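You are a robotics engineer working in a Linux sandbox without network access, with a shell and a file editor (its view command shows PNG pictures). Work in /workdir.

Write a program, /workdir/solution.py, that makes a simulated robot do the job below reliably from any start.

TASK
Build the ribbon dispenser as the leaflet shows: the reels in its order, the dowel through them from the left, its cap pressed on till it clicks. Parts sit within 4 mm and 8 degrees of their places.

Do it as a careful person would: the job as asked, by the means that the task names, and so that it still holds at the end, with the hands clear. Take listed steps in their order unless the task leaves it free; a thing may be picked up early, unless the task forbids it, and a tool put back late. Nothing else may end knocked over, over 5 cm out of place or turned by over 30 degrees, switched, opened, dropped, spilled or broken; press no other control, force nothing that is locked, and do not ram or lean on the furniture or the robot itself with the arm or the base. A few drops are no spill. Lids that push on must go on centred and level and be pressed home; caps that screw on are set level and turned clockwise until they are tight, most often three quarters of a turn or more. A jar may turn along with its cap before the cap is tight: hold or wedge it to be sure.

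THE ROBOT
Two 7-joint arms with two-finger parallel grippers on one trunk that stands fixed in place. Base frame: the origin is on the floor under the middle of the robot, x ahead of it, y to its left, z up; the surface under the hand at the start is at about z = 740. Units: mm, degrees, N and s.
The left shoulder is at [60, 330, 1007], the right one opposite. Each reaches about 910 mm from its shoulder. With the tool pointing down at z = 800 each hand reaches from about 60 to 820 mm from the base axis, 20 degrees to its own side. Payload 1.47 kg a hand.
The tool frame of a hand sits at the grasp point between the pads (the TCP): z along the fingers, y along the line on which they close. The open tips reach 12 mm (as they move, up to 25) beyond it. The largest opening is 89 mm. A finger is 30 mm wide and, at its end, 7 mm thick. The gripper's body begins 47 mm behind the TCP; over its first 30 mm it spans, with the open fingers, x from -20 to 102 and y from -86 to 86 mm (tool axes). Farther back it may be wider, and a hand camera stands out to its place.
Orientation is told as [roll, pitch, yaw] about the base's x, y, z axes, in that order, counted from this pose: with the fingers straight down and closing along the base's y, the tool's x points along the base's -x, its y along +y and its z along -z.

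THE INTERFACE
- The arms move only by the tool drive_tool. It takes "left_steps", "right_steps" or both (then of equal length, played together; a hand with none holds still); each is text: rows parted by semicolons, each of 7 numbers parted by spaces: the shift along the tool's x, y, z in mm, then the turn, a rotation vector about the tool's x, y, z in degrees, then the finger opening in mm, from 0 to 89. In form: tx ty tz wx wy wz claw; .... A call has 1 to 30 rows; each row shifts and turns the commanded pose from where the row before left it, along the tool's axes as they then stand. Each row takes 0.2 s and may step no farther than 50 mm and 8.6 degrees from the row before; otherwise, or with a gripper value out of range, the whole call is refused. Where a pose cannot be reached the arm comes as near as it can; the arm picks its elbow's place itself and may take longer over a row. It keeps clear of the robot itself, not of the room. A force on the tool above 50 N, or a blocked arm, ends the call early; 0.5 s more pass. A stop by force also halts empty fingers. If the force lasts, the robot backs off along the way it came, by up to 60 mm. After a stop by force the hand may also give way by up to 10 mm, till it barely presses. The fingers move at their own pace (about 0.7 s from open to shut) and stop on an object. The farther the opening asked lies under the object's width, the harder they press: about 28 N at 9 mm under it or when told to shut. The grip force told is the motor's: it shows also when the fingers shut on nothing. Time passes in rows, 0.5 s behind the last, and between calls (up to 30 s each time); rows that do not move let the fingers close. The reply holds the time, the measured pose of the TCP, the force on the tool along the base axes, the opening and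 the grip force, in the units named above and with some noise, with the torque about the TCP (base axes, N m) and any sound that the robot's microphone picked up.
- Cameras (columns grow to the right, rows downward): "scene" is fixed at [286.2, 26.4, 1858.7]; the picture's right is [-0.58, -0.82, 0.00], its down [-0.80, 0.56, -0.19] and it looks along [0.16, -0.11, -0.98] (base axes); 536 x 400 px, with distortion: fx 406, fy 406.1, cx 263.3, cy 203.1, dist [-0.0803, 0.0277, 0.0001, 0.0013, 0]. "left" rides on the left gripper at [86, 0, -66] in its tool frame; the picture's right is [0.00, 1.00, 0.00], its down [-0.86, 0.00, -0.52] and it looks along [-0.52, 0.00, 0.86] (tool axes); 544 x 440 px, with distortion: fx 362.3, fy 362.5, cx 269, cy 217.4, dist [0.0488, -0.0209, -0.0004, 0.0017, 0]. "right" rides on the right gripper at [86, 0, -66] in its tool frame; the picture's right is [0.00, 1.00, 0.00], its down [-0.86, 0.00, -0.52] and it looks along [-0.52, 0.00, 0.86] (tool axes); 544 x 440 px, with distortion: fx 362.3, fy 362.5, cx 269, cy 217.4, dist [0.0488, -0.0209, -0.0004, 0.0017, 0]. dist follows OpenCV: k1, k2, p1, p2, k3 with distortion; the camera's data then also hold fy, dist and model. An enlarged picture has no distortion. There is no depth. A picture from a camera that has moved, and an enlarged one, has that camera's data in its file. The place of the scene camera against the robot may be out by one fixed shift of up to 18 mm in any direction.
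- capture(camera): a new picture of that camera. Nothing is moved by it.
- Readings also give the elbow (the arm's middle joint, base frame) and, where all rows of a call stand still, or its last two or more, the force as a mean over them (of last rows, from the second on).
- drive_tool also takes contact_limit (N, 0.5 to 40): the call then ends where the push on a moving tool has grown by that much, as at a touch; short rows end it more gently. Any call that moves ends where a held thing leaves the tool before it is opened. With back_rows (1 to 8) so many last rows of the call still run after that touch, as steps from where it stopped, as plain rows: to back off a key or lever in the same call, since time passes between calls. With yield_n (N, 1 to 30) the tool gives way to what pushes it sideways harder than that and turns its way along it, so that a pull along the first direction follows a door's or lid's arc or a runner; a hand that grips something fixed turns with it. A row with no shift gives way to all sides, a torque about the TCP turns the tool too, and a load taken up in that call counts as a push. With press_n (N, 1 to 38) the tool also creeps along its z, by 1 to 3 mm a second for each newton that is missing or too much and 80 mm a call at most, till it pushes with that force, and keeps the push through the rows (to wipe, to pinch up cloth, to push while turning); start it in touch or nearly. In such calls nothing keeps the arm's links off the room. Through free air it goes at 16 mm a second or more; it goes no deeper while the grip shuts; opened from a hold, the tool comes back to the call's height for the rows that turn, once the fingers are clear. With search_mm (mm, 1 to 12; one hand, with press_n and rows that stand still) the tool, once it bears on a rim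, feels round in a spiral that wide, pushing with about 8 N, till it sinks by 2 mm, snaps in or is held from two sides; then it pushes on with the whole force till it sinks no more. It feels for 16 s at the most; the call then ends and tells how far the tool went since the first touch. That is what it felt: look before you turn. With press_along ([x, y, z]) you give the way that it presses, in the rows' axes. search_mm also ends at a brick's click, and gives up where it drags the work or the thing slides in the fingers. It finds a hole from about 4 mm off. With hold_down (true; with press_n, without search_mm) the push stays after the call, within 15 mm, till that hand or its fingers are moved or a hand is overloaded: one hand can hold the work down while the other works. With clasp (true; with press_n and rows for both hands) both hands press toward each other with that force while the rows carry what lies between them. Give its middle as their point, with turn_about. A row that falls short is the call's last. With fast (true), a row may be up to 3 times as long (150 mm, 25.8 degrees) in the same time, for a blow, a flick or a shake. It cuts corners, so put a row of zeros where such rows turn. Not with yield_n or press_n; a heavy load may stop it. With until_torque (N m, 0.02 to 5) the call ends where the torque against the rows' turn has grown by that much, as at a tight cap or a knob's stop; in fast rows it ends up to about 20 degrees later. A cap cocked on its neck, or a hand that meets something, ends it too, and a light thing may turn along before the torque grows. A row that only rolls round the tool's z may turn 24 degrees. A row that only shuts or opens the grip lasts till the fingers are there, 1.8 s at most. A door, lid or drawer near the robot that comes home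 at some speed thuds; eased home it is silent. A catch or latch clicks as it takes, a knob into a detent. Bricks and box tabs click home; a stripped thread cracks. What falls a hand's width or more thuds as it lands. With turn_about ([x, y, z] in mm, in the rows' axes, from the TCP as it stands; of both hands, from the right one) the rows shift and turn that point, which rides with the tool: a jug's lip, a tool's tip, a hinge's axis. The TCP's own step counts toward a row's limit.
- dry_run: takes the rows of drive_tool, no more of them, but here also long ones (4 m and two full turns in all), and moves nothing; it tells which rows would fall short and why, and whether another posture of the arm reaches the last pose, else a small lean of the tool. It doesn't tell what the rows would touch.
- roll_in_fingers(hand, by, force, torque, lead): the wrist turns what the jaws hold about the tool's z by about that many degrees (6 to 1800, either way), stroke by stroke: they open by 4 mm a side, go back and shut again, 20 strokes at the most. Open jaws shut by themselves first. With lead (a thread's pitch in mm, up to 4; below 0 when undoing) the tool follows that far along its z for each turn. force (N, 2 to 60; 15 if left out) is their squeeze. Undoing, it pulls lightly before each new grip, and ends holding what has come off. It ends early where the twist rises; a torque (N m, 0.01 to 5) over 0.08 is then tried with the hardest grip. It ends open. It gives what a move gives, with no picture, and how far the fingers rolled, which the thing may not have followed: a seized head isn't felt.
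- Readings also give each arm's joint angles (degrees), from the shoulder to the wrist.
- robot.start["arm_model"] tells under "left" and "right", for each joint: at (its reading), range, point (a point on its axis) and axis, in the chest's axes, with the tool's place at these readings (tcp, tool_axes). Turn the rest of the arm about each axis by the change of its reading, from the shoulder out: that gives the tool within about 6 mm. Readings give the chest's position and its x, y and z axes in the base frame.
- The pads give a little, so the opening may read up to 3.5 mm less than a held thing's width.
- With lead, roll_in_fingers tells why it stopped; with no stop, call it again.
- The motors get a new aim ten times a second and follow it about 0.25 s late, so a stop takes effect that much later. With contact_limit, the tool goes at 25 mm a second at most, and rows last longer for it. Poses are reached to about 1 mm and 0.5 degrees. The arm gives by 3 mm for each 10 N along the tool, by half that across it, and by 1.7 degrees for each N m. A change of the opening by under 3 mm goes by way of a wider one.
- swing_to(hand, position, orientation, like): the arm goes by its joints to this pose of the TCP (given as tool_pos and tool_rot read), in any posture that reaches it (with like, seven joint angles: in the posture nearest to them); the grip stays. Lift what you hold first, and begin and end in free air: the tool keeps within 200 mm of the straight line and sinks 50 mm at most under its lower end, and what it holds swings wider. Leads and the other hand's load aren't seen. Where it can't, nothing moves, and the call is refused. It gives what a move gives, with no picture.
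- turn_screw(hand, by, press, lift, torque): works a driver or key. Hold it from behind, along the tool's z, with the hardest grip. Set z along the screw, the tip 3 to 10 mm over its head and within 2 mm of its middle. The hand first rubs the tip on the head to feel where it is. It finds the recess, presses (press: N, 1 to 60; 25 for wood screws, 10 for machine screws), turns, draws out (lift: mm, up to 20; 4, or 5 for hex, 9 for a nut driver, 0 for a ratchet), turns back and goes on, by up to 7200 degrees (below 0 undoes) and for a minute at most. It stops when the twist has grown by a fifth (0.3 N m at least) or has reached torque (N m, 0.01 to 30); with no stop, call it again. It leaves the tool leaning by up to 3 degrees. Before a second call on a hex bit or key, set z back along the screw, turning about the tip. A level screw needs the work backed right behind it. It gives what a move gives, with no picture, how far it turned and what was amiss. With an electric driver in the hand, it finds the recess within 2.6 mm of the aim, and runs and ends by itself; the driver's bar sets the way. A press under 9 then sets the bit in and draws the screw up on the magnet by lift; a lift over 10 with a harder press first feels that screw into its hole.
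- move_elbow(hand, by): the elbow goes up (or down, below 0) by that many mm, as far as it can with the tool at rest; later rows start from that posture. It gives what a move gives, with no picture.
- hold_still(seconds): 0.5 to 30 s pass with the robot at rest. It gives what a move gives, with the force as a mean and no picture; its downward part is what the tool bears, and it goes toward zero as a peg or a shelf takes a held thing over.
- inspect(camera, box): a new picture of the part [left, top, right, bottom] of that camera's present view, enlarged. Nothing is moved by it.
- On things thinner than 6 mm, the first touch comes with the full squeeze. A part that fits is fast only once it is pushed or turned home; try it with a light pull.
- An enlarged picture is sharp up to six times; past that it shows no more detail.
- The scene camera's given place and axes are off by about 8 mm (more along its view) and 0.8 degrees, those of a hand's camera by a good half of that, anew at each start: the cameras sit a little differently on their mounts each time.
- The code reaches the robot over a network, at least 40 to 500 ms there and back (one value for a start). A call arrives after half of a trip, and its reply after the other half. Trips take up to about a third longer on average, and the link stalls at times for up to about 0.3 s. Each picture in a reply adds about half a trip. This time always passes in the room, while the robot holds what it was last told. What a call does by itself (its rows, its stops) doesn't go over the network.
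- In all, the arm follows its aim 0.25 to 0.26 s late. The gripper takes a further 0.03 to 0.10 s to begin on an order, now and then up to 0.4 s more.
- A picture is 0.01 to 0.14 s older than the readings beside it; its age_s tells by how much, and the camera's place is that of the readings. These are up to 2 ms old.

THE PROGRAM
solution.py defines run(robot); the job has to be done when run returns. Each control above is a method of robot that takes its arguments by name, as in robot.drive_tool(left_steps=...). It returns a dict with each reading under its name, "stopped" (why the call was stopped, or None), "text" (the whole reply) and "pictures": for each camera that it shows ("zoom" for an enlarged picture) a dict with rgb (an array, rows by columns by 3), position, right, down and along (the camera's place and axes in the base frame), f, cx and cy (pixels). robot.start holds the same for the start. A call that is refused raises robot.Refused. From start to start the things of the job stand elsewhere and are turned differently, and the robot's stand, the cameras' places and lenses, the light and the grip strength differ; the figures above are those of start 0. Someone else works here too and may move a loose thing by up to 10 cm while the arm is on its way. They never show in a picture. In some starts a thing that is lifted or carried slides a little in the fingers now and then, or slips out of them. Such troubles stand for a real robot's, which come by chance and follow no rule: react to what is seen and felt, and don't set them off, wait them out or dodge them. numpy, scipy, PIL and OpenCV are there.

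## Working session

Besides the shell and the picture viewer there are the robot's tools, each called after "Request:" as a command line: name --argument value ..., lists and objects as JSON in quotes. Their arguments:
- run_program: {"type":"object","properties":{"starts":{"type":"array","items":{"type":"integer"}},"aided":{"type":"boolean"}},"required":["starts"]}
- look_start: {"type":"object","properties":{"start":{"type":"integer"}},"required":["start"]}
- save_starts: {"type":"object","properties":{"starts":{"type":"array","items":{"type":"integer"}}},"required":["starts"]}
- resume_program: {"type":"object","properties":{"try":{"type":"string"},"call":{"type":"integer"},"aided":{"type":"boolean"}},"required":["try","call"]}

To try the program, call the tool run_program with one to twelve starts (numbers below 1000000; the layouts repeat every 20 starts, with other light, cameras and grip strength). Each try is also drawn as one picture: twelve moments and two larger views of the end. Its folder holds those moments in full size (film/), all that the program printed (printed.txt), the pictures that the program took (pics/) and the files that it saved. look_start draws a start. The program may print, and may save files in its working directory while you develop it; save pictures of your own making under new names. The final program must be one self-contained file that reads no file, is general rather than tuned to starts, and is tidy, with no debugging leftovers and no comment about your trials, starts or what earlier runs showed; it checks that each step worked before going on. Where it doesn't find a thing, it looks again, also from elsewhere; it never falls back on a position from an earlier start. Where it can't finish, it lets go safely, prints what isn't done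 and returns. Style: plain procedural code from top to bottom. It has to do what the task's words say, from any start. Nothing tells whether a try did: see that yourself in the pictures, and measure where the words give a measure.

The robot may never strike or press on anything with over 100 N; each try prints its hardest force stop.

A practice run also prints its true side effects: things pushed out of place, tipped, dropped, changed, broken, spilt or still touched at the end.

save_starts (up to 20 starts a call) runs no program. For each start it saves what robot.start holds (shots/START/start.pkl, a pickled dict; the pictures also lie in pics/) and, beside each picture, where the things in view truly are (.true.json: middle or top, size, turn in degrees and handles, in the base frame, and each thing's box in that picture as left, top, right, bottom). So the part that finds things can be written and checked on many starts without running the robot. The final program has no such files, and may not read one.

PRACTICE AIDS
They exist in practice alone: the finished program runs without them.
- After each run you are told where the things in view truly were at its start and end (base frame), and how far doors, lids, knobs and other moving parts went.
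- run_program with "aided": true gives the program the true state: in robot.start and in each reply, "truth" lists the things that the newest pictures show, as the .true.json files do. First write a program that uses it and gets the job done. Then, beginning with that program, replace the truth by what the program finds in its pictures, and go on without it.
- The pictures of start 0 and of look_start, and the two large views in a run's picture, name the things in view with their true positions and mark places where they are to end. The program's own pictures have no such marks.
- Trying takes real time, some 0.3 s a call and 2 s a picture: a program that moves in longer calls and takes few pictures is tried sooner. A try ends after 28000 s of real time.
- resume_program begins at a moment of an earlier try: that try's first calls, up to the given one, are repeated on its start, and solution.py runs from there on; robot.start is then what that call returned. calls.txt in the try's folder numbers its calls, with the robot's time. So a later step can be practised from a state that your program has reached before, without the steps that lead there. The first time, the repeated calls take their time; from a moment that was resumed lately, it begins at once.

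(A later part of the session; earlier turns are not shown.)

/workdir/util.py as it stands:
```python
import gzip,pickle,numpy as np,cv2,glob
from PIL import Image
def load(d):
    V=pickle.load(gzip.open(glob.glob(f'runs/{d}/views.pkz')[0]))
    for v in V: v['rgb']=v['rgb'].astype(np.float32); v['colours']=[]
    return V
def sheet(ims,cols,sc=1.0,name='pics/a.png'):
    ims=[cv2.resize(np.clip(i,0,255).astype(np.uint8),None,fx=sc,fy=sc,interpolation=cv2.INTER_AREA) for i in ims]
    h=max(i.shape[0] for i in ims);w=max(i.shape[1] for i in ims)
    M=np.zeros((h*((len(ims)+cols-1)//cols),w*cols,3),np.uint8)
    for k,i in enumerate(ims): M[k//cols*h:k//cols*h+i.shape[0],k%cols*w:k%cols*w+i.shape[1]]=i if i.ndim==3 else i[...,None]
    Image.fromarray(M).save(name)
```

Request:
run_program --starts '[250,251,252,253,254,255,256,257,258,259,260,261]'

```text
start 250: the program ran to its end; ended at 851 s after 517 calls; force stops 0; side effects: none; picture: runs/026_start250/film.png
truly, at the start (base frame, mm): ribbon stand middle [664.0, -49.0, 774.0], turned -83.0 degrees; red satin reel middle [654.0, 264.0, 781.0], turned -178.0 degrees; orange satin reel middle [652.0, -259.0, 781.0], turned -178.0 degrees; yellow satin reel middle [654.0, 174.0, 781.0], turned -178.0 degrees; green satin reel middle [654.0, 309.0, 781.0], turned -178.0 degrees; blue satin reel middle [652.0, -304.0, 781.0], turned -178.0 degrees; purple satin reel middle [652.0, -214.0, 781.0], turned -178.0 degrees; pink satin reel middle [654.0, 219.0, 781.0], turned -178.0 degrees; long dowel middle [499.0, 215.0, 765.0], turned -86.0 degrees; guide bar middle [438.0, -28.0, 761.0], turned -90.0 degrees; dowel cap middle [497.0, -249.0, 764.0], turned -90.0 degrees; leaflet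 middle [882.0, -137.0, 873.0], turned -84.0 degrees; grey project board middle [543.0, -8.0, 757.0], turned -90.0 degrees
truly, at the end (base frame, mm): ribbon stand middle [529.0, -10.0, 774.0], turned -89.0 degrees; red satin reel middle [537.0, 59.0, 782.0], turned -179.0 degrees; orange satin reel middle [537.0, 35.0, 781.0], turned -179.0 degrees; yellow satin reel middle [538.0, 12.0, 781.0], turned -179.0 degrees; green satin reel middle [538.0, -11.0, 781.0], turned -179.0 degrees; blue satin reel middle [538.0, -35.0, 781.0], turned -179.0 degrees; purple satin reel middle [538.0, -58.0, 781.0], turned -179.0 degrees; pink satin reel middle [539.0, -81.0, 781.0], turned -179.0 degrees; long dowel middle [536.0, -7.0, 781.0], turned -179.0 degrees; guide bar middle [497.0, -10.0, 793.0], turned -89.0 degrees
Trouble: the blue reel slipped out of the fingers
Trouble: the cap is no longer where it was seen
The dispenser is built.

start 251: the program ran to its end; ended at 804 s after 470 calls; force stops 0; side effects: none; picture: runs/026_start251/film.png
truly, at the start (base frame, mm): ribbon stand middle [517.0, 8.0, 774.0], turned 76.0 degrees; red satin reel middle [555.0, 251.0, 781.0], turned -174.0 degrees; orange satin reel middle [561.0, -272.0, 781.0], turned -174.0 degrees; yellow satin reel middle [556.0, 161.0, 781.0], turned -174.0 degrees; green satin reel middle [554.0, 296.0, 781.0], turned -174.0 degrees; blue satin reel middle [561.0, -317.0, 781.0], turned -174.0 degrees; purple satin reel middle [560.0, -227.0, 781.0], turned -174.0 degrees; pink satin reel middle [555.0, 206.0, 781.0], turned -174.0 degrees; long dowel middle [400.0, 199.0, 765.0], turned -85.0 degrees; guide bar middle [343.0, -44.0, 761.0], turned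 -89.0 degrees; dowel cap middle [406.0, -264.0, 764.0], turned -89.0 degrees; grey project board middle [448.0, -23.0, 757.0], turned -89.0 degrees
truly, at the end (base frame, mm): ribbon stand middle [434.0, -23.0, 774.0], turned -89.0 degrees; red satin reel middle [441.0, 48.0, 782.0], turned -179.0 degrees; orange satin reel middle [440.0, 24.0, 782.0], turned -178.0 degrees; yellow satin reel middle [442.0, 0.0, 781.0], turned -179.0 degrees; green satin reel middle [442.0, -22.0, 781.0], turned -179.0 degrees; blue satin reel middle [443.0, -47.0, 781.0], turned -179.0 degrees; purple satin reel middle [443.0, -71.0, 781.0], turned -179.0 degrees; pink satin reel middle [444.0, -94.0, 782.0], turned -179.0 degrees; long dowel middle [441.0, -19.0, 781.0], turned 1.0 degrees; guide bar middle [402.0, -24.0, 793.0], turned -89.0 degrees
The dispenser is built.

start 252: the program ran to its end; ended at 727 s after 423 calls; force stops 0; side effects: none; picture: runs/026_start252/film.png
truly, at the start (base frame, mm): ribbon stand middle [495.0, -106.0, 774.0], turned -171.0 degrees; red satin reel middle [557.0, 272.0, 781.0], turned 179.0 degrees; orange satin reel middle [556.0, -251.0, 781.0], turned 179.0 degrees; yellow satin reel middle [557.0, 182.0, 781.0], turned 179.0 degrees; green satin reel middle [557.0, 317.0, 781.0], turned 179.0 degrees; blue satin reel middle [556.0, -296.0, 781.0], turned 179.0 degrees; purple satin reel middle [556.0, -206.0, 781.0], turned 179.0 degrees; pink satin reel middle [557.0, 227.0, 781.0], turned 179.0 degrees; long dowel middle [402.0, 222.0, 765.0], turned -86.0 degrees; guide bar middle [341.0, -20.0, 761.0], turned -90.0 degrees; dowel cap middle [401.0, -241.0, 764.0], turned -90.0 degrees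; grey project board middle [447.0, 0.0, 757.0], turned -90.0 degrees
truly, at the end (base frame, mm): ribbon stand middle [434.0, -4.0, 774.0], turned -90.0 degrees; red satin reel middle [443.0, 65.0, 781.0], turned -180.0 degrees; orange satin reel middle [443.0, 42.0, 781.0], turned 180.0 degrees; yellow satin reel middle [443.0, 19.0, 782.0], turned 180.0 degrees; green satin reel middle [442.0, -4.0, 782.0], turned -178.0 degrees; blue satin reel middle [443.0, -29.0, 781.0], turned 180.0 degrees; purple satin reel middle [443.0, -52.0, 781.0], turned -180.0 degrees; pink satin reel middle [442.0, -74.0, 782.0], turned -180.0 degrees; long dowel middle [441.0, 0.0, 781.0], turned 0.0 degrees; guide bar middle [402.0, -4.0, 793.0], turned -90.0 degrees; dowel cap middle [441.0, -107.0, 781.0], turned 0.0 degrees
The dispenser is built.

start 253: the program ran to its end; ended at 908 s after 541 calls; force stops 0; side effects: none; picture: runs/026_start253/film.png
truly, at the start (base frame, mm): ribbon stand middle [524.0, -163.0, 774.0], turned 163.0 degrees; red satin reel middle [558.0, 191.0, 781.0], turned -180.0 degrees; orange satin reel middle [558.0, -331.0, 781.0], turned -180.0 degrees; yellow satin reel middle [558.0, 101.0, 781.0], turned -180.0 degrees; green satin reel middle [558.0, 236.0, 781.0], turned -180.0 degrees; blue satin reel middle [558.0, -376.0, 781.0], turned -180.0 degrees; purple satin reel middle [558.0, -286.0, 781.0], turned -180.0 degrees; pink satin reel middle [558.0, 146.0, 781.0], turned -180.0 degrees; long dowel middle [403.0, 142.0, 765.0], turned -86.0 degrees; guide bar middle [343.0, -101.0, 761.0], turned -90.0 degrees; dowel cap middle [403.0, -322.0, 764.0], turned -90.0 degrees; grey project board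 middle [448.0, -81.0, 757.0], turned -90.0 degrees
truly, at the end (base frame, mm): ribbon stand middle [435.0, -75.0, 774.0], turned -89.0 degrees; red satin reel middle [443.0, -6.0, 782.0], turned -179.0 degrees; orange satin reel middle [442.0, -28.0, 782.0], turned -179.0 degrees; yellow satin reel middle [442.0, -52.0, 782.0], turned -179.0 degrees; green satin reel middle [441.0, -76.0, 781.0], turned -179.0 degrees; blue satin reel middle [444.0, -99.0, 781.0], turned -179.0 degrees; purple satin reel middle [444.0, -121.0, 781.0], turned -179.0 degrees; pink satin reel middle [442.0, -146.0, 782.0], turned 1.0 degrees; long dowel middle [442.0, -71.0, 781.0], turned 0.0 degrees; guide bar middle [403.0, -75.0, 793.0], turned -89.0 degrees; dowel cap middle [443.0, -178.0, 781.0], turned 1.0 degrees; grey project board middle [448.0, -81.0, 757.0], turned -90.0 degrees
Trouble: the green reel slipped out of the fingers
Trouble: the pink reel slipped out of the fingers
The dispenser is built.

start 254: the program ran to its end; ended at 651 s after 414 calls; force stops 0; side effects: none; picture: runs/026_start254/film.png
truly, at the start (base frame, mm): ribbon stand middle [529.0, -182.0, 774.0], turned 66.0 degrees; red satin reel middle [562.0, 110.0, 781.0], turned -178.0 degrees; orange satin reel middle [556.0, -413.0, 781.0], turned -178.0 degrees; yellow satin reel middle [561.0, 20.0, 781.0], turned -178.0 degrees; green satin reel middle [562.0, 155.0, 781.0], turned -178.0 degrees; blue satin reel middle [555.0, -458.0, 781.0], turned -178.0 degrees; purple satin reel middle [556.0, -368.0, 781.0], turned -178.0 degrees; pink satin reel middle [561.0, 65.0, 781.0], turned -178.0 degrees; long dowel middle [406.0, 62.0, 765.0], turned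 -86.0 degrees; guide bar middle [343.0, -180.0, 761.0], turned -91.0 degrees; dowel cap middle [401.0, -401.0, 764.0], turned -91.0 degrees; grey project board middle [448.0, -161.0, 757.0], turned -91.0 degrees; leaflet middle [823.0, -183.0, 873.0], turned -101.0 degrees
truly, at the end (base frame, mm): ribbon stand middle [442.0, -152.0, 774.0], turned -91.0 degrees; red satin reel middle [452.0, -83.0, 781.0], turned 180.0 degrees; orange satin reel middle [452.0, -106.0, 781.0], turned 180.0 degrees; yellow satin reel middle [452.0, -130.0, 781.0], turned 180.0 degrees; green satin reel middle [451.0, -153.0, 782.0], turned 180.0 degrees; blue satin reel middle [451.0, -176.0, 782.0], turned 179.0 degrees; purple satin reel middle [451.0, -199.0, 782.0], turned 180.0 degrees; pink satin reel middle [450.0, -223.0, 782.0], turned 179.0 degrees; long dowel middle [450.0, -149.0, 781.0], turned -3.0 degrees; guide bar middle [410.0, -153.0, 793.0], turned -91.0 degrees; dowel cap middle [449.0, -255.0, 781.0], turned -2.0 degrees; grey project board middle [449.0, -161.0, 757.0], turned -91.0 degrees
The dispenser is built.

start 255: the program ran to its end; ended at 661 s after 431 calls; force stops 0; side effects: none; picture: runs/026_start255/film.png
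truly, at the start (base frame, mm): ribbon stand middle [519.0, -76.0, 774.0], turned 77.0 degrees; red satin reel middle [606.0, 241.0, 781.0], turned -178.0 degrees; orange satin reel middle [604.0, -282.0, 781.0], turned -178.0 degrees; yellow satin reel middle [605.0, 151.0, 781.0], turned -178.0 degrees; green satin reel middle [606.0, 286.0, 781.0], turned -178.0 degrees; blue satin reel middle [603.0, -327.0, 781.0], turned -178.0 degrees; purple satin reel middle [604.0, -237.0, 781.0], turned -178.0 degrees; pink satin reel middle [606.0, 196.0, 781.0], turned -178.0 degrees; long dowel middle [451.0, 192.0, 765.0], turned -86.0 degrees; guide bar middle [389.0, -51.0, 761.0], turned -90.0 degrees; dowel cap middle [449.0, -272.0, 764.0], turned -90.0 degrees; grey project board middle [495.0, -31.0, 757.0], turned -90.0 degrees
truly, at the end (base frame, mm): ribbon stand middle [477.0, -25.0, 774.0], turned -91.0 degrees; red satin reel middle [484.0, 45.0, 782.0], turned -180.0 degrees; orange satin reel middle [486.0, 21.0, 782.0], turned 179.0 degrees; yellow satin reel middle [485.0, -3.0, 782.0], turned 179.0 degrees; green satin reel middle [485.0, -26.0, 782.0], turned 179.0 degrees; blue satin reel middle [485.0, -50.0, 782.0], turned 179.0 degrees; purple satin reel middle [482.0, -72.0, 782.0], turned 180.0 degrees; pink satin reel middle [485.0, -96.0, 782.0], turned 179.0 degrees; long dowel middle [484.0, -22.0, 781.0], turned 179.0 degrees; guide bar middle [445.0, -25.0, 793.0], turned -91.0 degrees; dowel cap middle [483.0, -128.0, 781.0], turned 179.0 degrees
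The dispenser is built.

start 256: the program ran to its end; ended at 911 s after 488 calls; force stops 0; side effects: none; picture: runs/026_start256/film.png
truly, at the start (base frame, mm): ribbon stand middle [596.0, -166.0, 774.0], turned 37.0 degrees; red satin reel middle [665.0, 152.0, 781.0], turned -178.0 degrees; orange satin reel middle [659.0, -370.0, 781.0], turned -178.0 degrees; yellow satin reel middle [664.0, 62.0, 781.0], turned -178.0 degrees; green satin reel middle [665.0, 197.0, 781.0], turned -178.0 degrees; blue satin reel middle [659.0, -415.0, 781.0], turned -178.0 degrees; purple satin reel middle [660.0, -325.0, 781.0], turned -178.0 degrees; pink satin reel middle [664.0, 107.0, 781.0], turned -178.0 degrees; long dowel middle [509.0, 104.0, 765.0], turned -86.0 degrees; guide bar middle [447.0, -138.0, 761.0], turned -91.0 degrees; dowel cap middle [504.0, -359.0, 764.0], turned -91.0 degrees; grey project board middle [552.0, -119.0, 757.0], turned -91.0 degrees
truly, at the end (base frame, mm): ribbon stand middle [534.0, -119.0, 774.0], turned -91.0 degrees; red satin reel middle [543.0, -50.0, 781.0], turned 179.0 degrees; orange satin reel middle [542.0, -72.0, 782.0], turned -180.0 degrees; yellow satin reel middle [543.0, -96.0, 781.0], turned 179.0 degrees; green satin reel middle [542.0, -119.0, 782.0], turned 179.0 degrees; blue satin reel middle [542.0, -142.0, 781.0], turned 179.0 degrees; purple satin reel middle [542.0, -167.0, 782.0], turned 179.0 degrees; pink satin reel middle [542.0, -190.0, 782.0], turned 179.0 degrees; long dowel middle [541.0, -115.0, 781.0], turned 180.0 degrees; guide bar middle [502.0, -119.0, 793.0], turned -91.0 degrees; dowel cap middle [539.0, -221.0, 781.0], turned -1.0 degrees; grey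 project board middle [552.0, -119.0, 757.0], turned -91.0 degrees
Trouble: the orange reel slipped out of the fingers
The dispenser is built.

start 257: the program ran to its end; ended at 670 s after 444 calls; force stops 0; side effects: none; picture: runs/026_start257/film.png
truly, at the start (base frame, mm): ribbon stand middle [490.0, 44.0, 774.0], turned -100.0 degrees; red satin reel middle [559.0, 253.0, 781.0], turned -173.0 degrees; orange satin reel middle [554.0, -269.0, 781.0], turned -173.0 degrees; yellow satin reel middle [558.0, 163.0, 781.0], turned -173.0 degrees; green satin reel middle [559.0, 298.0, 781.0], turned -173.0 degrees; blue satin reel middle [554.0, -314.0, 781.0], turned -173.0 degrees; purple satin reel middle [555.0, -224.0, 781.0], turned -173.0 degrees; pink satin reel middle [558.0, 208.0, 781.0], turned -173.0 degrees; long dowel middle [403.0, 205.0, 765.0], turned -86.0 degrees; guide bar middle [341.0, -37.0, 761.0], turned -91.0 degrees; dowel cap middle [399.0, -258.0, 764.0], turned -91.0 degrees; grey project board middle [446.0, -18.0, 757.0], turned -91.0 degrees
truly, at the end (base frame, mm): ribbon stand middle [430.0, -14.0, 774.0], turned -90.0 degrees; red satin reel middle [437.0, 56.0, 782.0], turned 180.0 degrees; orange satin reel middle [439.0, 33.0, 782.0], turned -180.0 degrees; yellow satin reel middle [438.0, 9.0, 782.0], turned -179.0 degrees; green satin reel middle [436.0, -15.0, 782.0], turned 180.0 degrees; blue satin reel middle [439.0, -39.0, 781.0], turned 180.0 degrees; purple satin reel middle [439.0, -62.0, 781.0], turned 180.0 degrees; pink satin reel middle [438.0, -86.0, 782.0], turned 179.0 degrees; long dowel middle [437.0, -11.0, 781.0], turned 180.0 degrees; guide bar middle [398.0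, -14.0, 793.0], turned -90.0 degrees; dowel cap middle [437.0, -117.0, 781.0], turned 0.0 degrees
The dispenser is built.

start 258: the program ran to its end; ended at 714 s after 437 calls; force stops 0; side effects: none; picture: runs/026_start258/film.png
truly, at the start (base frame, mm): ribbon stand middle [521.0, 186.0, 774.0], turned -96.0 degrees; red satin reel middle [560.0, 398.0, 781.0], turned 111.0 degrees; orange satin reel middle [555.0, -125.0, 781.0], turned 111.0 degrees; yellow satin reel middle [559.0, 308.0, 781.0], turned 111.0 degrees; green satin reel middle [560.0, 443.0, 781.0], turned 111.0 degrees; blue satin reel middle [555.0, -170.0, 781.0], turned 111.0 degrees; purple satin reel middle [556.0, -80.0, 781.0], turned 111.0 degrees; pink satin reel middle [559.0, 353.0, 781.0], turned 111.0 degrees; long dowel middle [404.0, 349.0, 765.0], turned -86.0 degrees; guide bar middle [342.0, 107.0, 761.0], turned -91.0 degrees; dowel cap middle [400.0, -114.0, 764.0], turned -91.0 degrees; leaflet middle [762.0, -69.0, 873.0], turned -87.0 degrees; grey project board middle [447.0, 126.0, 757.0], turned -91.0 degrees
truly, at the end (base frame, mm): ribbon stand middle [432.0, 35.0, 774.0], turned -90.0 degrees; red satin reel middle [441.0, 104.0, 782.0], turned -180.0 degrees; orange satin reel middle [441.0, 82.0, 782.0], turned -180.0 degrees; yellow satin reel middle [441.0, 57.0, 782.0], turned 180.0 degrees; green satin reel middle [439.0, 35.0, 782.0], turned -179.0 degrees; blue satin reel middle [442.0, 12.0, 781.0], turned 180.0 degrees; purple satin reel middle [441.0, -12.0, 781.0], turned 180.0 degrees; pink satin reel middle [441.0, -37.0, 782.0], turned 180.0 degrees; long dowel middle [440.0, 38.0, 781.0], turned -9.0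 degrees; guide bar middle [400.0, 34.0, 793.0], turned -90.0 degrees; dowel cap middle [439.0, -68.0, 781.0], turned -3.0 degrees; grey project board middle [447.0, 126.0, 757.0], turned -91.0 degrees
The dispenser is built.

start 259: the program ran to its end; ended at 887 s after 468 calls; force stops 0; side effects: none; picture: runs/026_start259/film.png
truly, at the start (base frame, mm): ribbon stand middle [488.0, -2.0, 774.0], turned 105.0 degrees; red satin reel middle [513.0, 215.0, 781.0], turned -175.0 degrees; orange satin reel middle [504.0, -308.0, 781.0], turned -175.0 degrees; yellow satin reel middle [511.0, 125.0, 781.0], turned -175.0 degrees; green satin reel middle [514.0, 260.0, 781.0], turned -175.0 degrees; blue satin reel middle [503.0, -353.0, 781.0], turned -175.0 degrees; purple satin reel middle [505.0, -263.0, 781.0], turned -175.0 degrees; pink satin reel middle [512.0, 170.0, 781.0], turned -175.0 degrees; long dowel middle [357.0, 167.0, 765.0], turned -87.0 degrees; guide bar middle [293.0, -74.0, 761.0], turned -91.0 degrees; dowel cap middle [349.0, -296.0, 764.0], turned -91.0 degrees; grey project board middle [398.0, -56.0, 757.0], turned -91.0 degrees; leaflet middle [722.0, -175.0, 873.0], turned -85.0 degrees
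truly, at the end (base frame, mm): ribbon stand middle [385.0, -52.0, 774.0], turned -91.0 degrees; red satin reel middle [394.0, 17.0, 781.0], turned 179.0 degrees; orange satin reel middle [394.0, -5.0, 782.0], turned 179.0 degrees; yellow satin reel middle [394.0, -30.0, 781.0], turned 179.0 degrees; green satin reel middle [393.0, -53.0, 781.0], turned 179.0 degrees; blue satin reel middle [393.0, -77.0, 782.0], turned 179.0 degrees; purple satin reel middle [392.0, -99.0, 782.0], turned 180.0 degrees; pink satin reel middle [391.0, -123.0, 782.0], turned 180.0 degrees; long dowel middle [392.0, -48.0, 781.0], turned 179.0 degrees; guide bar middle [353.0, -51.0, 793.0], turned -91.0 degrees; dowel cap middle [390.0, -155.0, 781.0], turned -1.0 degrees
Trouble: the cap is no longer where it was seen
The dispenser is built.

start 260: the program ran to its end; ended at 833 s after 459 calls; force stops 0; side effects: none; picture: runs/026_start260/film.png
truly, at the start (base frame, mm): ribbon stand middle [544.0, -100.0, 774.0], turned 84.0 degrees; red satin reel middle [603.0, 154.0, 781.0], turned -175.0 degrees; orange satin reel middle [601.0, -368.0, 781.0], turned -175.0 degrees; yellow satin reel middle [602.0, 64.0, 781.0], turned -175.0 degrees; green satin reel middle [603.0, 199.0, 781.0], turned -175.0 degrees; blue satin reel middle [601.0, -413.0, 781.0], turned -175.0 degrees; purple satin reel middle [601.0, -323.0, 781.0], turned -175.0 degrees; pink satin reel middle [602.0, 109.0, 781.0], turned -175.0 degrees; long dowel middle [447.0, 105.0, 765.0], turned -86.0 degrees; guide bar middle [387.0, -138.0, 761.0], turned -90.0 degrees; dowel cap middle [446.0, -359.0, 764.0], turned -90.0 degrees; grey project board middle [492.0, -118.0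, 757.0], turned -90.0 degrees
truly, at the end (base frame, mm): ribbon stand middle [481.0, -115.0, 774.0], turned -90.0 degrees; red satin reel middle [489.0, -46.0, 781.0], turned 180.0 degrees; orange satin reel middle [488.0, -69.0, 782.0], turned -180.0 degrees; yellow satin reel middle [489.0, -93.0, 781.0], turned -179.0 degrees; green satin reel middle [487.0, -115.0, 782.0], turned -180.0 degrees; blue satin reel middle [489.0, -139.0, 782.0], turned 180.0 degrees; purple satin reel middle [489.0, -163.0, 782.0], turned 180.0 degrees; pink satin reel middle [489.0, -187.0, 781.0], turned 180.0 degrees; long dowel middle [488.0, -111.0, 781.0], turned 180.0 degrees; guide bar middle [449.0, -115.0, 793.0], turned -90.0 degrees; dowel cap middle [488.0, -217.0, 781.0], turned 0.0 degrees; grey project board middle [492.0, -118.0, 757.0], turned -90.0 degrees
The dispenser is built.

start 261: the program ran to its end; ended at 711 s after 425 calls; force stops 0; side effects: none; picture: runs/026_start261/film.png
truly, at the start (base frame, mm): ribbon stand middle [474.0, -91.0, 774.0], turned 68.0 degrees; red satin reel middle [501.0, 261.0, 781.0], turned -180.0 degrees; orange satin reel middle [501.0, -262.0, 781.0], turned -180.0 degrees; yellow satin reel middle [501.0, 171.0, 781.0], turned -180.0 degrees; green satin reel middle [501.0, 306.0, 781.0], turned -180.0 degrees; blue satin reel middle [501.0, -307.0, 781.0], turned -180.0 degrees; purple satin reel middle [501.0, -217.0, 781.0], turned -180.0 degrees; pink satin reel middle [501.0, 216.0, 781.0], turned -180.0 degrees; long dowel middle [346.0, 211.0, 765.0], turned -86.0 degrees; guide bar middle [286.0, -32.0, 761.0], turned -90.0 degrees; dowel cap middle [346.0, -252.0, 764.0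], turned -90.0 degrees; grey project board middle [391.0, -12.0, 757.0], turned -90.0 degrees; leaflet middle [715.0, -71.0, 873.0], turned -85.0 degrees
truly, at the end (base frame, mm): ribbon stand middle [380.0, -10.0, 774.0], turned -89.0 degrees; red satin reel middle [386.0, 59.0, 782.0], turned -179.0 degrees; orange satin reel middle [386.0, 36.0, 782.0], turned -178.0 degrees; yellow satin reel middle [387.0, 12.0, 782.0], turned -179.0 degrees; green satin reel middle [388.0, -11.0, 782.0], turned -179.0 degrees; blue satin reel middle [388.0, -33.0, 782.0], turned -179.0 degrees; purple satin reel middle [389.0, -59.0, 781.0], turned -180.0 degrees; pink satin reel middle [388.0, -81.0, 782.0], turned -179.0 degrees; long dowel middle [387.0, -6.0, 781.0], turned -179.0 degrees; guide bar middle [348.0, -10.0, 793.0], turned -89.0 degrees; dowel cap middle [388.0, -113.0, 781.0], turned 1.0 degrees
The dispenser is built.
```

```bash
cd /workdir && cmp solution.py final_026.py && echo same && cat t39.py && ls runs | tail -15
```

```text
same
from util import *
ims=[]
for d in ('024_start36','024_start145'):
    F=sorted(f for f in glob.glob(f'runs/{d}/pics/*.png'))
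    ims+=[np.array(Image.open(f).convert('RGB')) for f in F[-2:]]+[np.array(Image.open(sorted(glob.glob(f'runs/{d}/film/*'))[-1]).convert('RGB'))]
sheet(ims,3,0.9)
024_start29
024_start36
025_start149
026_start250
026_start251
026_start252
026_start253
026_start254
026_start255
026_start256
026_start257
026_start258
026_start259
026_start260
026_start261
```

```bash
cd /workdir && sed -i "s/'024_start36','024_start145'/'026_start250','026_start251'/" t39.py && rm -f pics/a.png && python t39.py; ls runs/026_start250 runs/026_start250/film; cat runs/026_start250/printed.txt; echo ----; cat runs/026_start251/printed.txt; echo ---; cat runs/026_start259/printed.txt
```

```text
runs/026_start250:
calls.txt
film
film.png
pics
printed.txt
solution.py

runs/026_start250/film:
00_0s.png
01_24s.png
02_60s.png
03_113s.png
04_164s.png
05_208s.png
06_286s.png
07_355s.png
08_494s.png
09_613s.png
10_798s.png
11_851s.png
Trouble: the blue reel slipped out of the fingers
Trouble: the cap is no longer where it was seen
The dispenser is built.
----
The dispenser is built.
---
Trouble: the cap is no longer where it was seen
The dispenser is built.
```

View /workdir/pics/a.png

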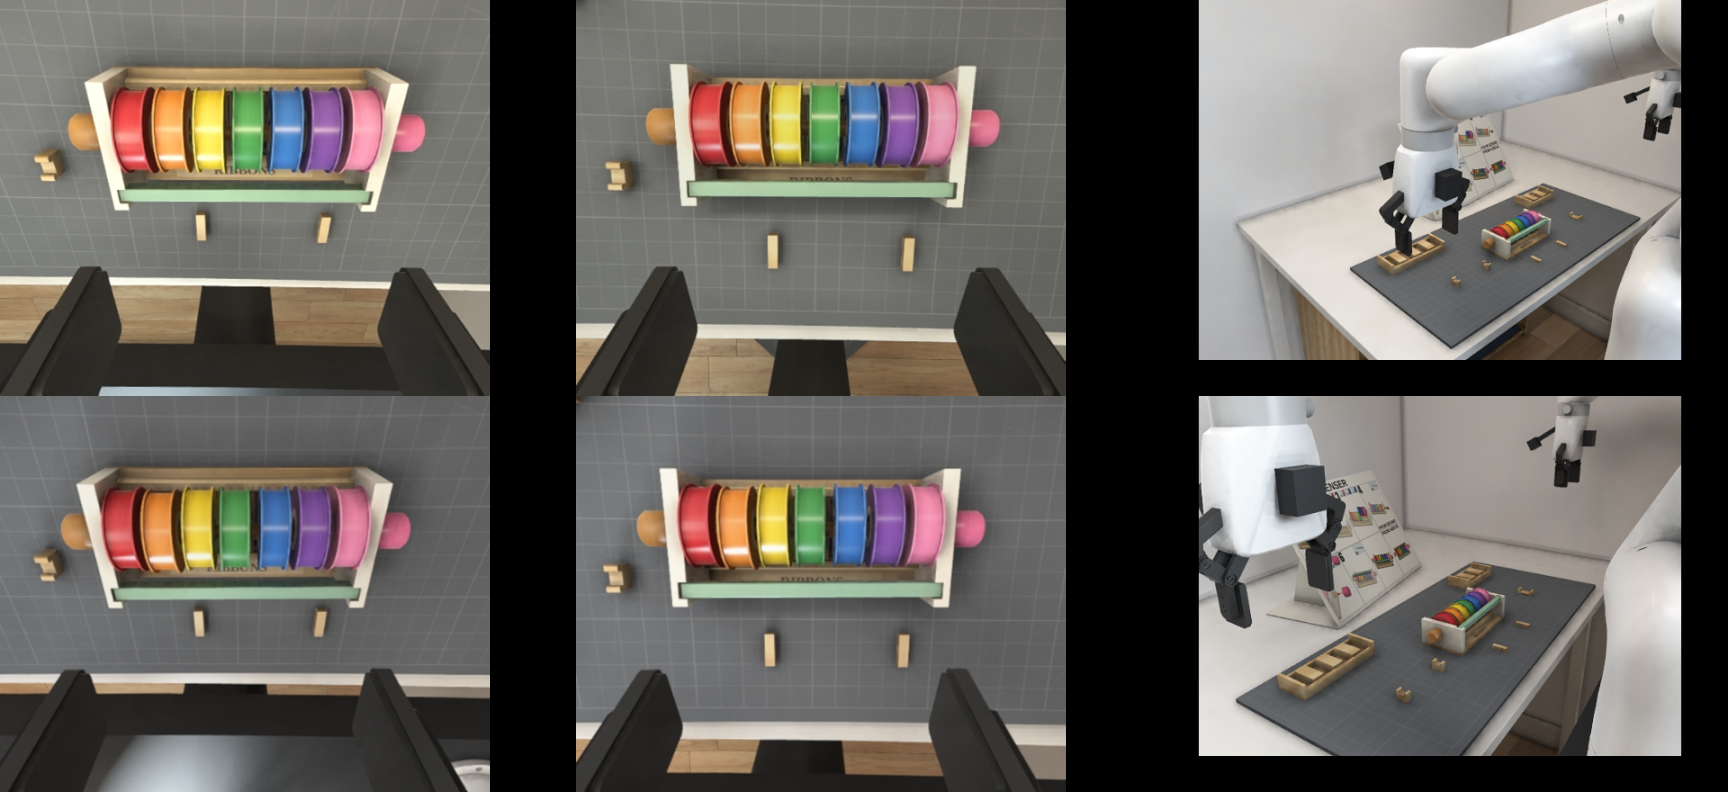

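```bash
cd /workdir && grep -n "no longer where" -B28 -A12 solution.py | sed -n 1,140p; ls shots | head -50; cat util.py; ls runs/026_start250/pics | wc -l
```

```text
870-
871-
872-def shows_hole(view, cap):
873-    """Whether the cap's face that is turned to the camera has the hole. The closed face is smoothly shaded."""
874-    x = 11 * np.sign(between(cap, view["pose"])[0])
875-    face = turned(*[(x, radius) for radius in (1.5, 3, 4.5, 6, 7.5)])
876-    light = np.log(sample(view["rgb"], project(view, carry(cap, face))[None])[0].sum(1) + 5)
877-    uneven = np.std(light - face @ np.linalg.lstsq(face, light, rcond=None)[0])
878-    return uneven > 0.15
879-
880-
881-# ---------------------------------------------------------------- handling
882-
883-def vary(*choices):
884-    """The first choice, and the next one each time that the step has gone wrong."""
885-    return choices[state["attempt"] % len(choices)]
886-
887-
888-def take(hand, name, pose, views, grasp, gap):
889-    """Comes down on the thing, after one more look from just above it, and shuts the fingers on it."""
890-    hold = np.linalg.inv(pose) @ grasp
891-    state["grip"][hand] = gap
892-    travel(hand, backed(grasp, 45), height=BOARD_Z + 120)
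893-    if name != "stand":
894-        close = masked(name, [picture(hand)])
895-        pose, _ = fit(name, pose, masked(name, views) + close, (5, 5, 5, 0, 3, 5), pose, 10)
896-        _, score = fit(name, pose, close, (1, 1, 1, 0, 1, 1), pose, 4)
897-        if score < 0.4:
898:            raise Failed(f"the {name} is no longer where it was seen")
899-    settle(hand, backed(pose @ hold, 45))
900-    shut_on(hand, name, pose, pose @ hold)
901-
902-
903-def held_width(name, seat):
904-    """How wide the thing is between the fingers: reels are held by faces or rim, the dowel by head or shaft."""
905-    if name in REELS:
906-        return 18 if abs(seat[1, 0]) > 0.5 else 2 * REEL_RADIUS
907-    return 24 if name == "cap" or name == "dowel" and abs(seat[0, 3]) > 103 else 10
908-
909-
910-def shut_on(hand, name, pose, grasp):
0
1
10
11
12
13
14
15
16
17
18
19
2
3
4
5
6
7
8
9
import gzip,pickle,numpy as np,cv2,glob
from PIL import Image
def load(d):
    V=pickle.load(gzip.open(glob.glob(f'runs/{d}/views.pkz')[0]))
    for v in V: v['rgb']=v['rgb'].astype(np.float32); v['colours']=[]
    return V
def sheet(ims,cols,sc=1.0,name='pics/a.png'):
    ims=[cv2.resize(np.clip(i,0,255).astype(np.uint8),None,fx=sc,fy=sc,interpolation=cv2.INTER_AREA) for i in ims]
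    h=max(i.shape[0] for i in ims);w=max(i.shape[1] for i in ims)
    M=np.zeros((h*((len(ims)+cols-1)//cols),w*cols,3),np.uint8)
    for k,i in enumerate(ims): M[k//cols*h:k//cols*h+i.shape[0],k%cols*w:k%cols*w+i.shape[1]]=i if i.ndim==3 else i[...,None]
    Image.fromarray(M).save(name)
224
```

```bash
cd /workdir && sed -n 1,90p solution.py; wc solution.py; cat runs/026_start259/calls.txt | cut -c1-110 | tail -90
```

```text
"""Builds the ribbon dispenser: seven reels, the dowel from the left, its cap, the guide bar.

Poses are 4 x 4 matrices in mm. The stand's frame has its origin under its middle, x toward the
right (pink) end and y toward the back. Every other part has its origin in its middle and x along
its axis; for the dowel and the cap x points the way that is to the right once they are fitted.
"""
import cv2
import numpy as np
from scipy.optimize import least_squares
from scipy.spatial.transform import Rotation

# In the leaflet's order, from left to right.
REELS = ["red reel", "orange reel", "yellow reel", "green reel", "blue reel", "purple reel", "pink reel"]
SIDE = {"left": 1, "right": -1}
OTHER = {"left": "right", "right": "left"}
BOARD_Z = 748.0
GRID = 20.0  # pitch of the lines on the project board
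TRAVEL_Z = BOARD_Z + 160
FINGERS_DOWN = np.diag([-1.0, 1.0, -1.0, 1.0])

WALL_IN, WALL_OUT, WALL_TOP, HALF_DEPTH = 81.0, 91.0, 52.0, 43.0
SLOT_PITCH, AXLE_Y, HOLE_Z, NOTCH_Y = 23.5, 7.0, 35.0, -32.0
REEL_RADIUS = 27.5
REEL_HOLD = 41.5  # from the TCP to the middle of a reel that is held by its faces
PLACES = {**{reel: (SLOT_PITCH * (number - 3), 7.5, 33.5) for number, reel in enumerate(REELS)},
          "dowel": (-3, AXLE_Y, 33), "cap": (103, AXLE_Y, 33), "bar": (0, NOTCH_Y, 45)}  # in the stand's frame

# What is known during a run: the last reading and the sounds heard; each hand's grip order, camera mount and
# load; the board's pose; where things were last seen; the fitted parts; how often the present step went wrong.
state = {}


class Failed(Exception):
    """A step that went wrong."""


# ---------------------------------------------------------------- geometry

def frame(xyz=(0, 0, 0), yaw=0.0, pitch=0.0, roll=0.0):
    pose = np.eye(4)
    pose[:3, :3] = Rotation.from_euler("xyz", [roll, pitch, yaw], degrees=True).as_matrix()
    pose[:3, 3] = xyz
    return pose


def nudge(step):
    """The pose for a shift and a rotation vector in degrees."""
    pose = np.eye(4)
    pose[:3, :3] = cv2.Rodrigues(np.radians(np.array(step[3:], float)))[0]
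    pose[:3, 3] = step[:3]
    return pose


def between(a, b):
    """Shift and rotation vector that lead from pose a to pose b, in a's axes."""
    step = np.linalg.inv(a) @ b
    return np.r_[step[:3, 3], Rotation.from_matrix(step[:3, :3]).as_rotvec(degrees=True)]


def carry(pose, points):
    return np.asarray(points, float) @ pose[:3, :3].T + pose[:3, 3]


def heading(pose):
    return np.degrees(np.arctan2(pose[1, 0], pose[0, 0]))


def wrap(angle, period=360.0):
    return (angle + period / 2) % period - period / 2


def raised(pose, by):
    return frame((0, 0, by)) @ pose


def backed(pose, by):
    """The tool pose drawn back along the fingers."""
    return pose @ frame((0, 0, -by))


def levelled(pose):
    """The same place and x axis, with the y axis level."""
    return frame(pose[:3, 3], heading(pose), -tilt(pose))


def tool_at(xyz, yaw, pitch=0.0):
    """Fingers down. At yaw 180 the camera is on the far side; pitch turns its view toward plumb."""
    return frame(xyz, yaw, pitch) @ FINGERS_DOWN


 1440  8490 66558 solution.py
379 728.8 s drive_tool
380 730.9 s drive_tool
381 733.8 s drive_tool
382 735.1 s drive_tool
383 739.0 s swing_to
384 741.0 s drive_tool
385 742.3 s drive_tool
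386 743.7 s drive_tool
387 745.0 s drive_tool
388 748.3 s drive_tool
389 749.6 s drive_tool
390 751.4 s drive_tool
391 751.8 s capture
392 753.4 s drive_tool
393 754.8 s drive_tool
394 758.2 s drive_tool
395 759.8 s drive_tool
396 761.3 s drive_tool
397 762.8 s drive_tool
398 764.3 s drive_tool
399 765.9 s drive_tool
400 767.4 s drive_tool
401 769.0 s drive_tool
402 770.5 s drive_tool
403 772.0 s drive_tool
404 773.6 s drive_tool
405 775.1 s drive_tool
406 776.7 s drive_tool
407 778.1 s drive_tool
408 779.7 s drive_tool
409 781.3 s drive_tool
410 782.8 s drive_tool
411 784.3 s drive_tool
412 785.9 s drive_tool
413 787.4 s drive_tool
414 789.6 s drive_tool
415 791.1 s drive_tool
416 793.3 s drive_tool
417 795.6 s drive_tool
418 799.6 s swing_to
419 800.9 s drive_tool
420 803.4 s drive_tool
421 805.8 s swing_to
422 807.1 s drive_tool
423 807.6 s capture
424 810.0 s drive_tool
425 810.4 s capture
426 813.5 s drive_tool
427 813.9 s capture
428 816.3 s drive_tool
429 816.8 s capture
430 820.4 s drive_tool
431 820.8 s capture
432 823.1 s drive_tool
433 823.6 s capture
434 825.9 s drive_tool
435 828.8 s swing_to
436 831.0 s drive_tool
437 831.5 s capture
438 833.5 s drive_tool
439 834.9 s drive_tool
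440 836.4 s drive_tool
441 839.7 s drive_tool
442 841.0 s drive_tool
443 842.4 s drive_tool
444 843.9 s drive_tool
445 846.3 s drive_tool
446 848.7 s drive_tool
447 849.2 s capture
448 851.0 s drive_tool
449 853.0 s drive_tool
450 854.2 s drive_tool
451 855.7 s drive_tool
452 857.0 s drive_tool
453 859.1 s drive_tool
454 860.4 s drive_tool
455 861.8 s drive_tool
456 863.1 s drive_tool
457 864.6 s drive_tool
458 865.9 s drive_tool
459 870.7 s drive_tool
460 873.0 s drive_tool
461 875.0 s drive_tool
462 877.8 s swing_to
463 879.2 s drive_tool
464 879.6 s capture
465 882.0 s drive_tool
466 882.4 s capture
467 885.8 s swing_to
468 887.2 s drive_tool
```

```bash
cd /workdir && ls runs | tr '\n' ' '; echo; ls runs/026_start259/pics | tr '\n' ' ' | cut -c1-3000; echo; ls shots/0 shots/0/pics; python - <<'E'
import json,glob
d=json.load(open(sorted(glob.glob('shots/0/pics/*scene*.true.json'))[0]))
print(json.dumps(d)[:2500])
E
```

```text
002_start1 003_start1 004_start4 005_start1 006_start8 007_start3 007_start6 008_start8 009_start8 010_start8 011_start0 011_start2 011_start5 012_start1 012_start10 012_start11 012_start12 012_start13 012_start3 012_start4 012_start6 012_start7 012_start9 013_start1 013_start14 014_start15 014_start18 014_start19 014_start3 015_start0 015_start16 015_start17 016_start1 016_start14 016_start2 016_start8 017_start14 018_start2 019_start13 019_start4 019_start7 020_start13 020_start4 020_start6 021_start24 021_start26 021_start28 021_start32 022_start21 022_start22 022_start23 022_start25 022_start26 022_start27 023_start20 023_start29 023_start30 023_start31 023_start33 023_start34 023_start35 023_start36 023_start37 023_start38 023_start39 023_start44 024_start140 024_start141 024_start142 024_start143 024_start144 024_start145 024_start146 024_start147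 024_start148 024_start149 024_start29 024_start36 025_start149 026_start250 026_start251 026_start252 026_start253 026_start254 026_start255 026_start256 026_start257 026_start258 026_start259 026_start260 026_start261 
000_left.json 000_left.png 000_right.json 000_right.png 000_scene.json 000_scene.png 005_left.json 005_left.png 008_right.json 008_right.png 014_left.json 014_left.png 019_left.json 019_left.png 023_left.json 023_left.png 028_left.json 028_left.png 030_left.json 030_left.png 038_right.json 038_right.png 043_right.json 043_right.png 046_right.json 046_right.png 052_right.json 052_right.png 054_right.json 054_right.png 057_right.json 057_right.png 060_right.json 060_right.png 066_left.json 066_left.png 071_left.json 071_left.png 073_left.json 073_left.png 076_left.json 076_left.png 078_left.json 078_left.png 097_left.json 097_left.png 099_left.json 099_left.png 103_left.json 103_left.png 105_left.json 105_left.png 107_left.json 107_left.png 116_left.json 116_left.png 127_left.json 127_left.png 130_left.json 130_left.png 135_right.json 135_right.png 137_right.json 137_right.png 140_right.json 140_right.png 150_right.json 150_right.png 159_right.json 159_right.png 161_right.json 161_right.png 167_left.json 167_left.png 169_left.json 169_left.png 171_left.json 171_left.png 180_left.json 180_left.png 190_left.json 190_left.png 192_left.json 192_left.png 195_left.json 195_left.png 198_left.json 198_left.png 200_left.json 200_left.png 210_left.json 210_left.png 222_left.json 222_left.png 224_left.json 224_left.png 229_right.json 229_right.png 231_right.json 231_right.png 233_right.json 233_right.png 243_right.json 243_right.png 254_right.json 254_right.png 256_right.json 256_right.png 259_right.json 259_right.png 262_right.json 262_right.png 264_right.json 264_right.png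 271_right.json 271_right.png 282_right.json 282_right.png 284_right.json 284_right.png 290_left.json 290_left.png 292_left.json 292_left.png 294_left.json 294_left.png 302_left.json 302_left.png 314_left.json 314_left.png 316_left.json 316_left.png 319_left.json 319_left.png 321_left.json 321_left.png 325_left.json 325_left.png 332_right.json 332_right.png 334_right.json 334_right.png 336_right.json 336_right.png 356_right.json 356_right.png 358_right.json 358_right.png 360_right.json 360_right.png 362_right.json 362_right.png 365_right.json 365_right.png 367_right.json 367_right.png 371_right.json 371_right.png 374_right.json 374_right.png 376_right.json 376_right.png 383_left.json 383_left.png 385_left.json 385_left.png 390_right.json 390_right.png 392_right.json 392_right.png 396_right.json 396_right.png 398_right.json 398_right.png 402_right.json 402_right.png 406_right.json 406_right.png 408_right.json 408_right.png 412_right.json 412_right.png 415_right.json 415_right.png 417_right.json 417_right.png 437_right.json 437_right.png 471_right.json 471_right.png 473_right.json 473_right.png 475_right.json 475_right.png 477_right.json 477_right.png 479_right.json 479_right.png 481_right.json 481_right.png 485_right.json 485_right.png 496_right.json 496_right.png 513_right.json 513_right.png 515_right.json 515_right.png 

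shots/0:
pics
start.pkl

shots/0/pics:
000_left.json
000_left.png
000_left.true.json
000_right.json
000_right.png
000_right.true.json
000_scene.json
000_scene.png
000_scene.true.json
{"time_s": 0.0, "things": [{"name": "ribbon stand", "centre": [544.0, -100.0, 774.0], "size": [182.0, 86.0, 52.0], "yaw": 84.0, "tilt": 0, "foot_top_z": [748.0, 800.0], "box": [209, 137, 283, 198]}, {"name": "red satin reel", "centre": [603.0, 154.0, 781.0], "size": [55.0, 55.0, 18.0], "yaw": -175.0, "tilt": 90, "foot_top_z": [754.0, 809.0], "box": [148, 192, 166, 212]}, {"name": "orange satin reel", "centre": [601.0, -368.0, 781.0], "size": [55.0, 55.0, 18.0], "yaw": -175.0, "tilt": 90, "foot_top_z": [754.0, 809.0], "box": [305, 88, 321, 108]}, {"name": "yellow satin reel", "centre": [602.0, 64.0, 781.0], "size": [55.0, 55.0, 18.0], "yaw": -175.0, "tilt": 90, "foot_top_z": [754.0, 809.0], "box": [176, 173, 193, 194]}, {"name": "green satin reel", "centre": [603.0, 199.0, 781.0], "size": [55.0, 55.0, 18.0], "yaw": -175.0, "tilt": 90, "foot_top_z": [754.0, 809.0], "box": [134, 201, 152, 221]}, {"name": "blue satin reel", "centre": [601.0, -413.0, 781.0], "size": [55.0, 55.0, 18.0], "yaw": -175.0, "tilt": 90, "foot_top_z": [754.0, 809.0], "box": [317, 80, 334, 100]}, {"name": "purple satin reel", "centre": [601.0, -323.0, 781.0], "size": [55.0, 55.0, 18.0], "yaw": -175.0, "tilt": 90, "foot_top_z": [754.0, 809.0], "box": [292, 96, 308, 117]}, {"name": "pink satin reel", "centre": [602.0, 109.0, 781.0], "size": [55.0, 55.0, 18.0], "yaw": -175.0, "tilt": 90, "foot_top_z": [754.0, 809.0], "box": [163, 182, 180, 202]}, {"name": "long dowel", "centre": [447.0, 105.0, 765.0], "size": [24.0, 24.0, 218.0], "yaw": -86.0, "tilt": 90, "foot_top_z": [753.0, 777.0], "box": [169, 215, 238, 265]}, {"name": "guide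 bar", "centre": [387.0, -138.0, 761.0], "size": [172.0, 10.0, 10.0], "yaw": -90.0, "tilt": 0, "foot_top_z": [756.0, 766.0], "box": [264, 188, 317, 226]}, {"name": "dowel cap", "centre": [446.0, -359.0, 764.0], "size": [24.0, 24.0, 22.0], "yaw": -90.0, "tilt": 88, "foot_top_z": [751.0, 776.0]}, {"name": "grey project board", "centre": [492.0, -118.0, 757.0], "size": [780.0, 350.0, 34.0], "yaw": -90.0, "tilt": 0, "foot_top_z": [740.0, 774.0], "box": [114, 63, 407, 314]}]}
```

```bash
cd /workdir && ls runs/026_start250/pics | grep png | tr '\n' ' '; cat > t40.py <<'E'
from util import *
ims=[]
for d,ns in (('026_start259',[332,334,336,356,358,360,362,365]),):
    for n in ns:
        f=glob.glob(f'runs/{d}/pics/{n:03d}_*.png')[0]
        im=np.array(Image.open(f).convert('RGB')); cv2.putText(im,f'{d[-3:]}:{n}',(5,25),0,0.9,(255,0,0),2); ims.append(im)
sheet(ims,4,0.8)
E
rm -f pics/a.png; python t40.py
```

```text
000_left.png 000_right.png 000_scene.png 005_left.png 007_right.png 014_left.png 019_left.png 022_left.png 027_left.png 030_left.png 037_right.png 042_right.png 046_right.png 051_right.png 053_right.png 056_right.png 059_right.png 066_left.png 072_right.png 075_right.png 081_left.png 083_left.png 099_left.png 101_left.png 105_left.png 107_left.png 109_left.png 117_left.png 130_left.png 132_left.png 138_right.png 140_right.png 142_right.png 155_right.png 169_right.png 172_right.png 177_left.png 179_left.png 182_left.png 190_left.png 202_left.png 204_left.png 207_left.png 209_left.png 211_left.png 218_left.png 232_left.png 234_left.png 240_right.png 242_right.png 244_right.png 261_left.png 263_left.png 269_right.png 271_right.png 273_right.png 276_right.png 278_right.png 280_right.png 291_right.png 304_right.png 306_right.png 309_right.png 311_right.png 313_right.png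 320_right.png 330_right.png 333_right.png 338_left.png 340_left.png 342_left.png 351_left.png 362_left.png 364_left.png 367_left.png 369_left.png 373_left.png 381_right.png 383_right.png 385_right.png 408_right.png 410_right.png 412_right.png 414_right.png 417_right.png 419_right.png 423_right.png 425_right.png 427_right.png 435_left.png 437_left.png 442_right.png 444_right.png 447_right.png 449_right.png 454_right.png 458_right.png 460_right.png 464_right.png 466_right.png 468_right.png 486_right.png 525_right.png 527_right.png 529_right.png 531_right.png 534_right.png 536_right.png 540_right.png 551_right.png 563_right.png 565_right.png 
```

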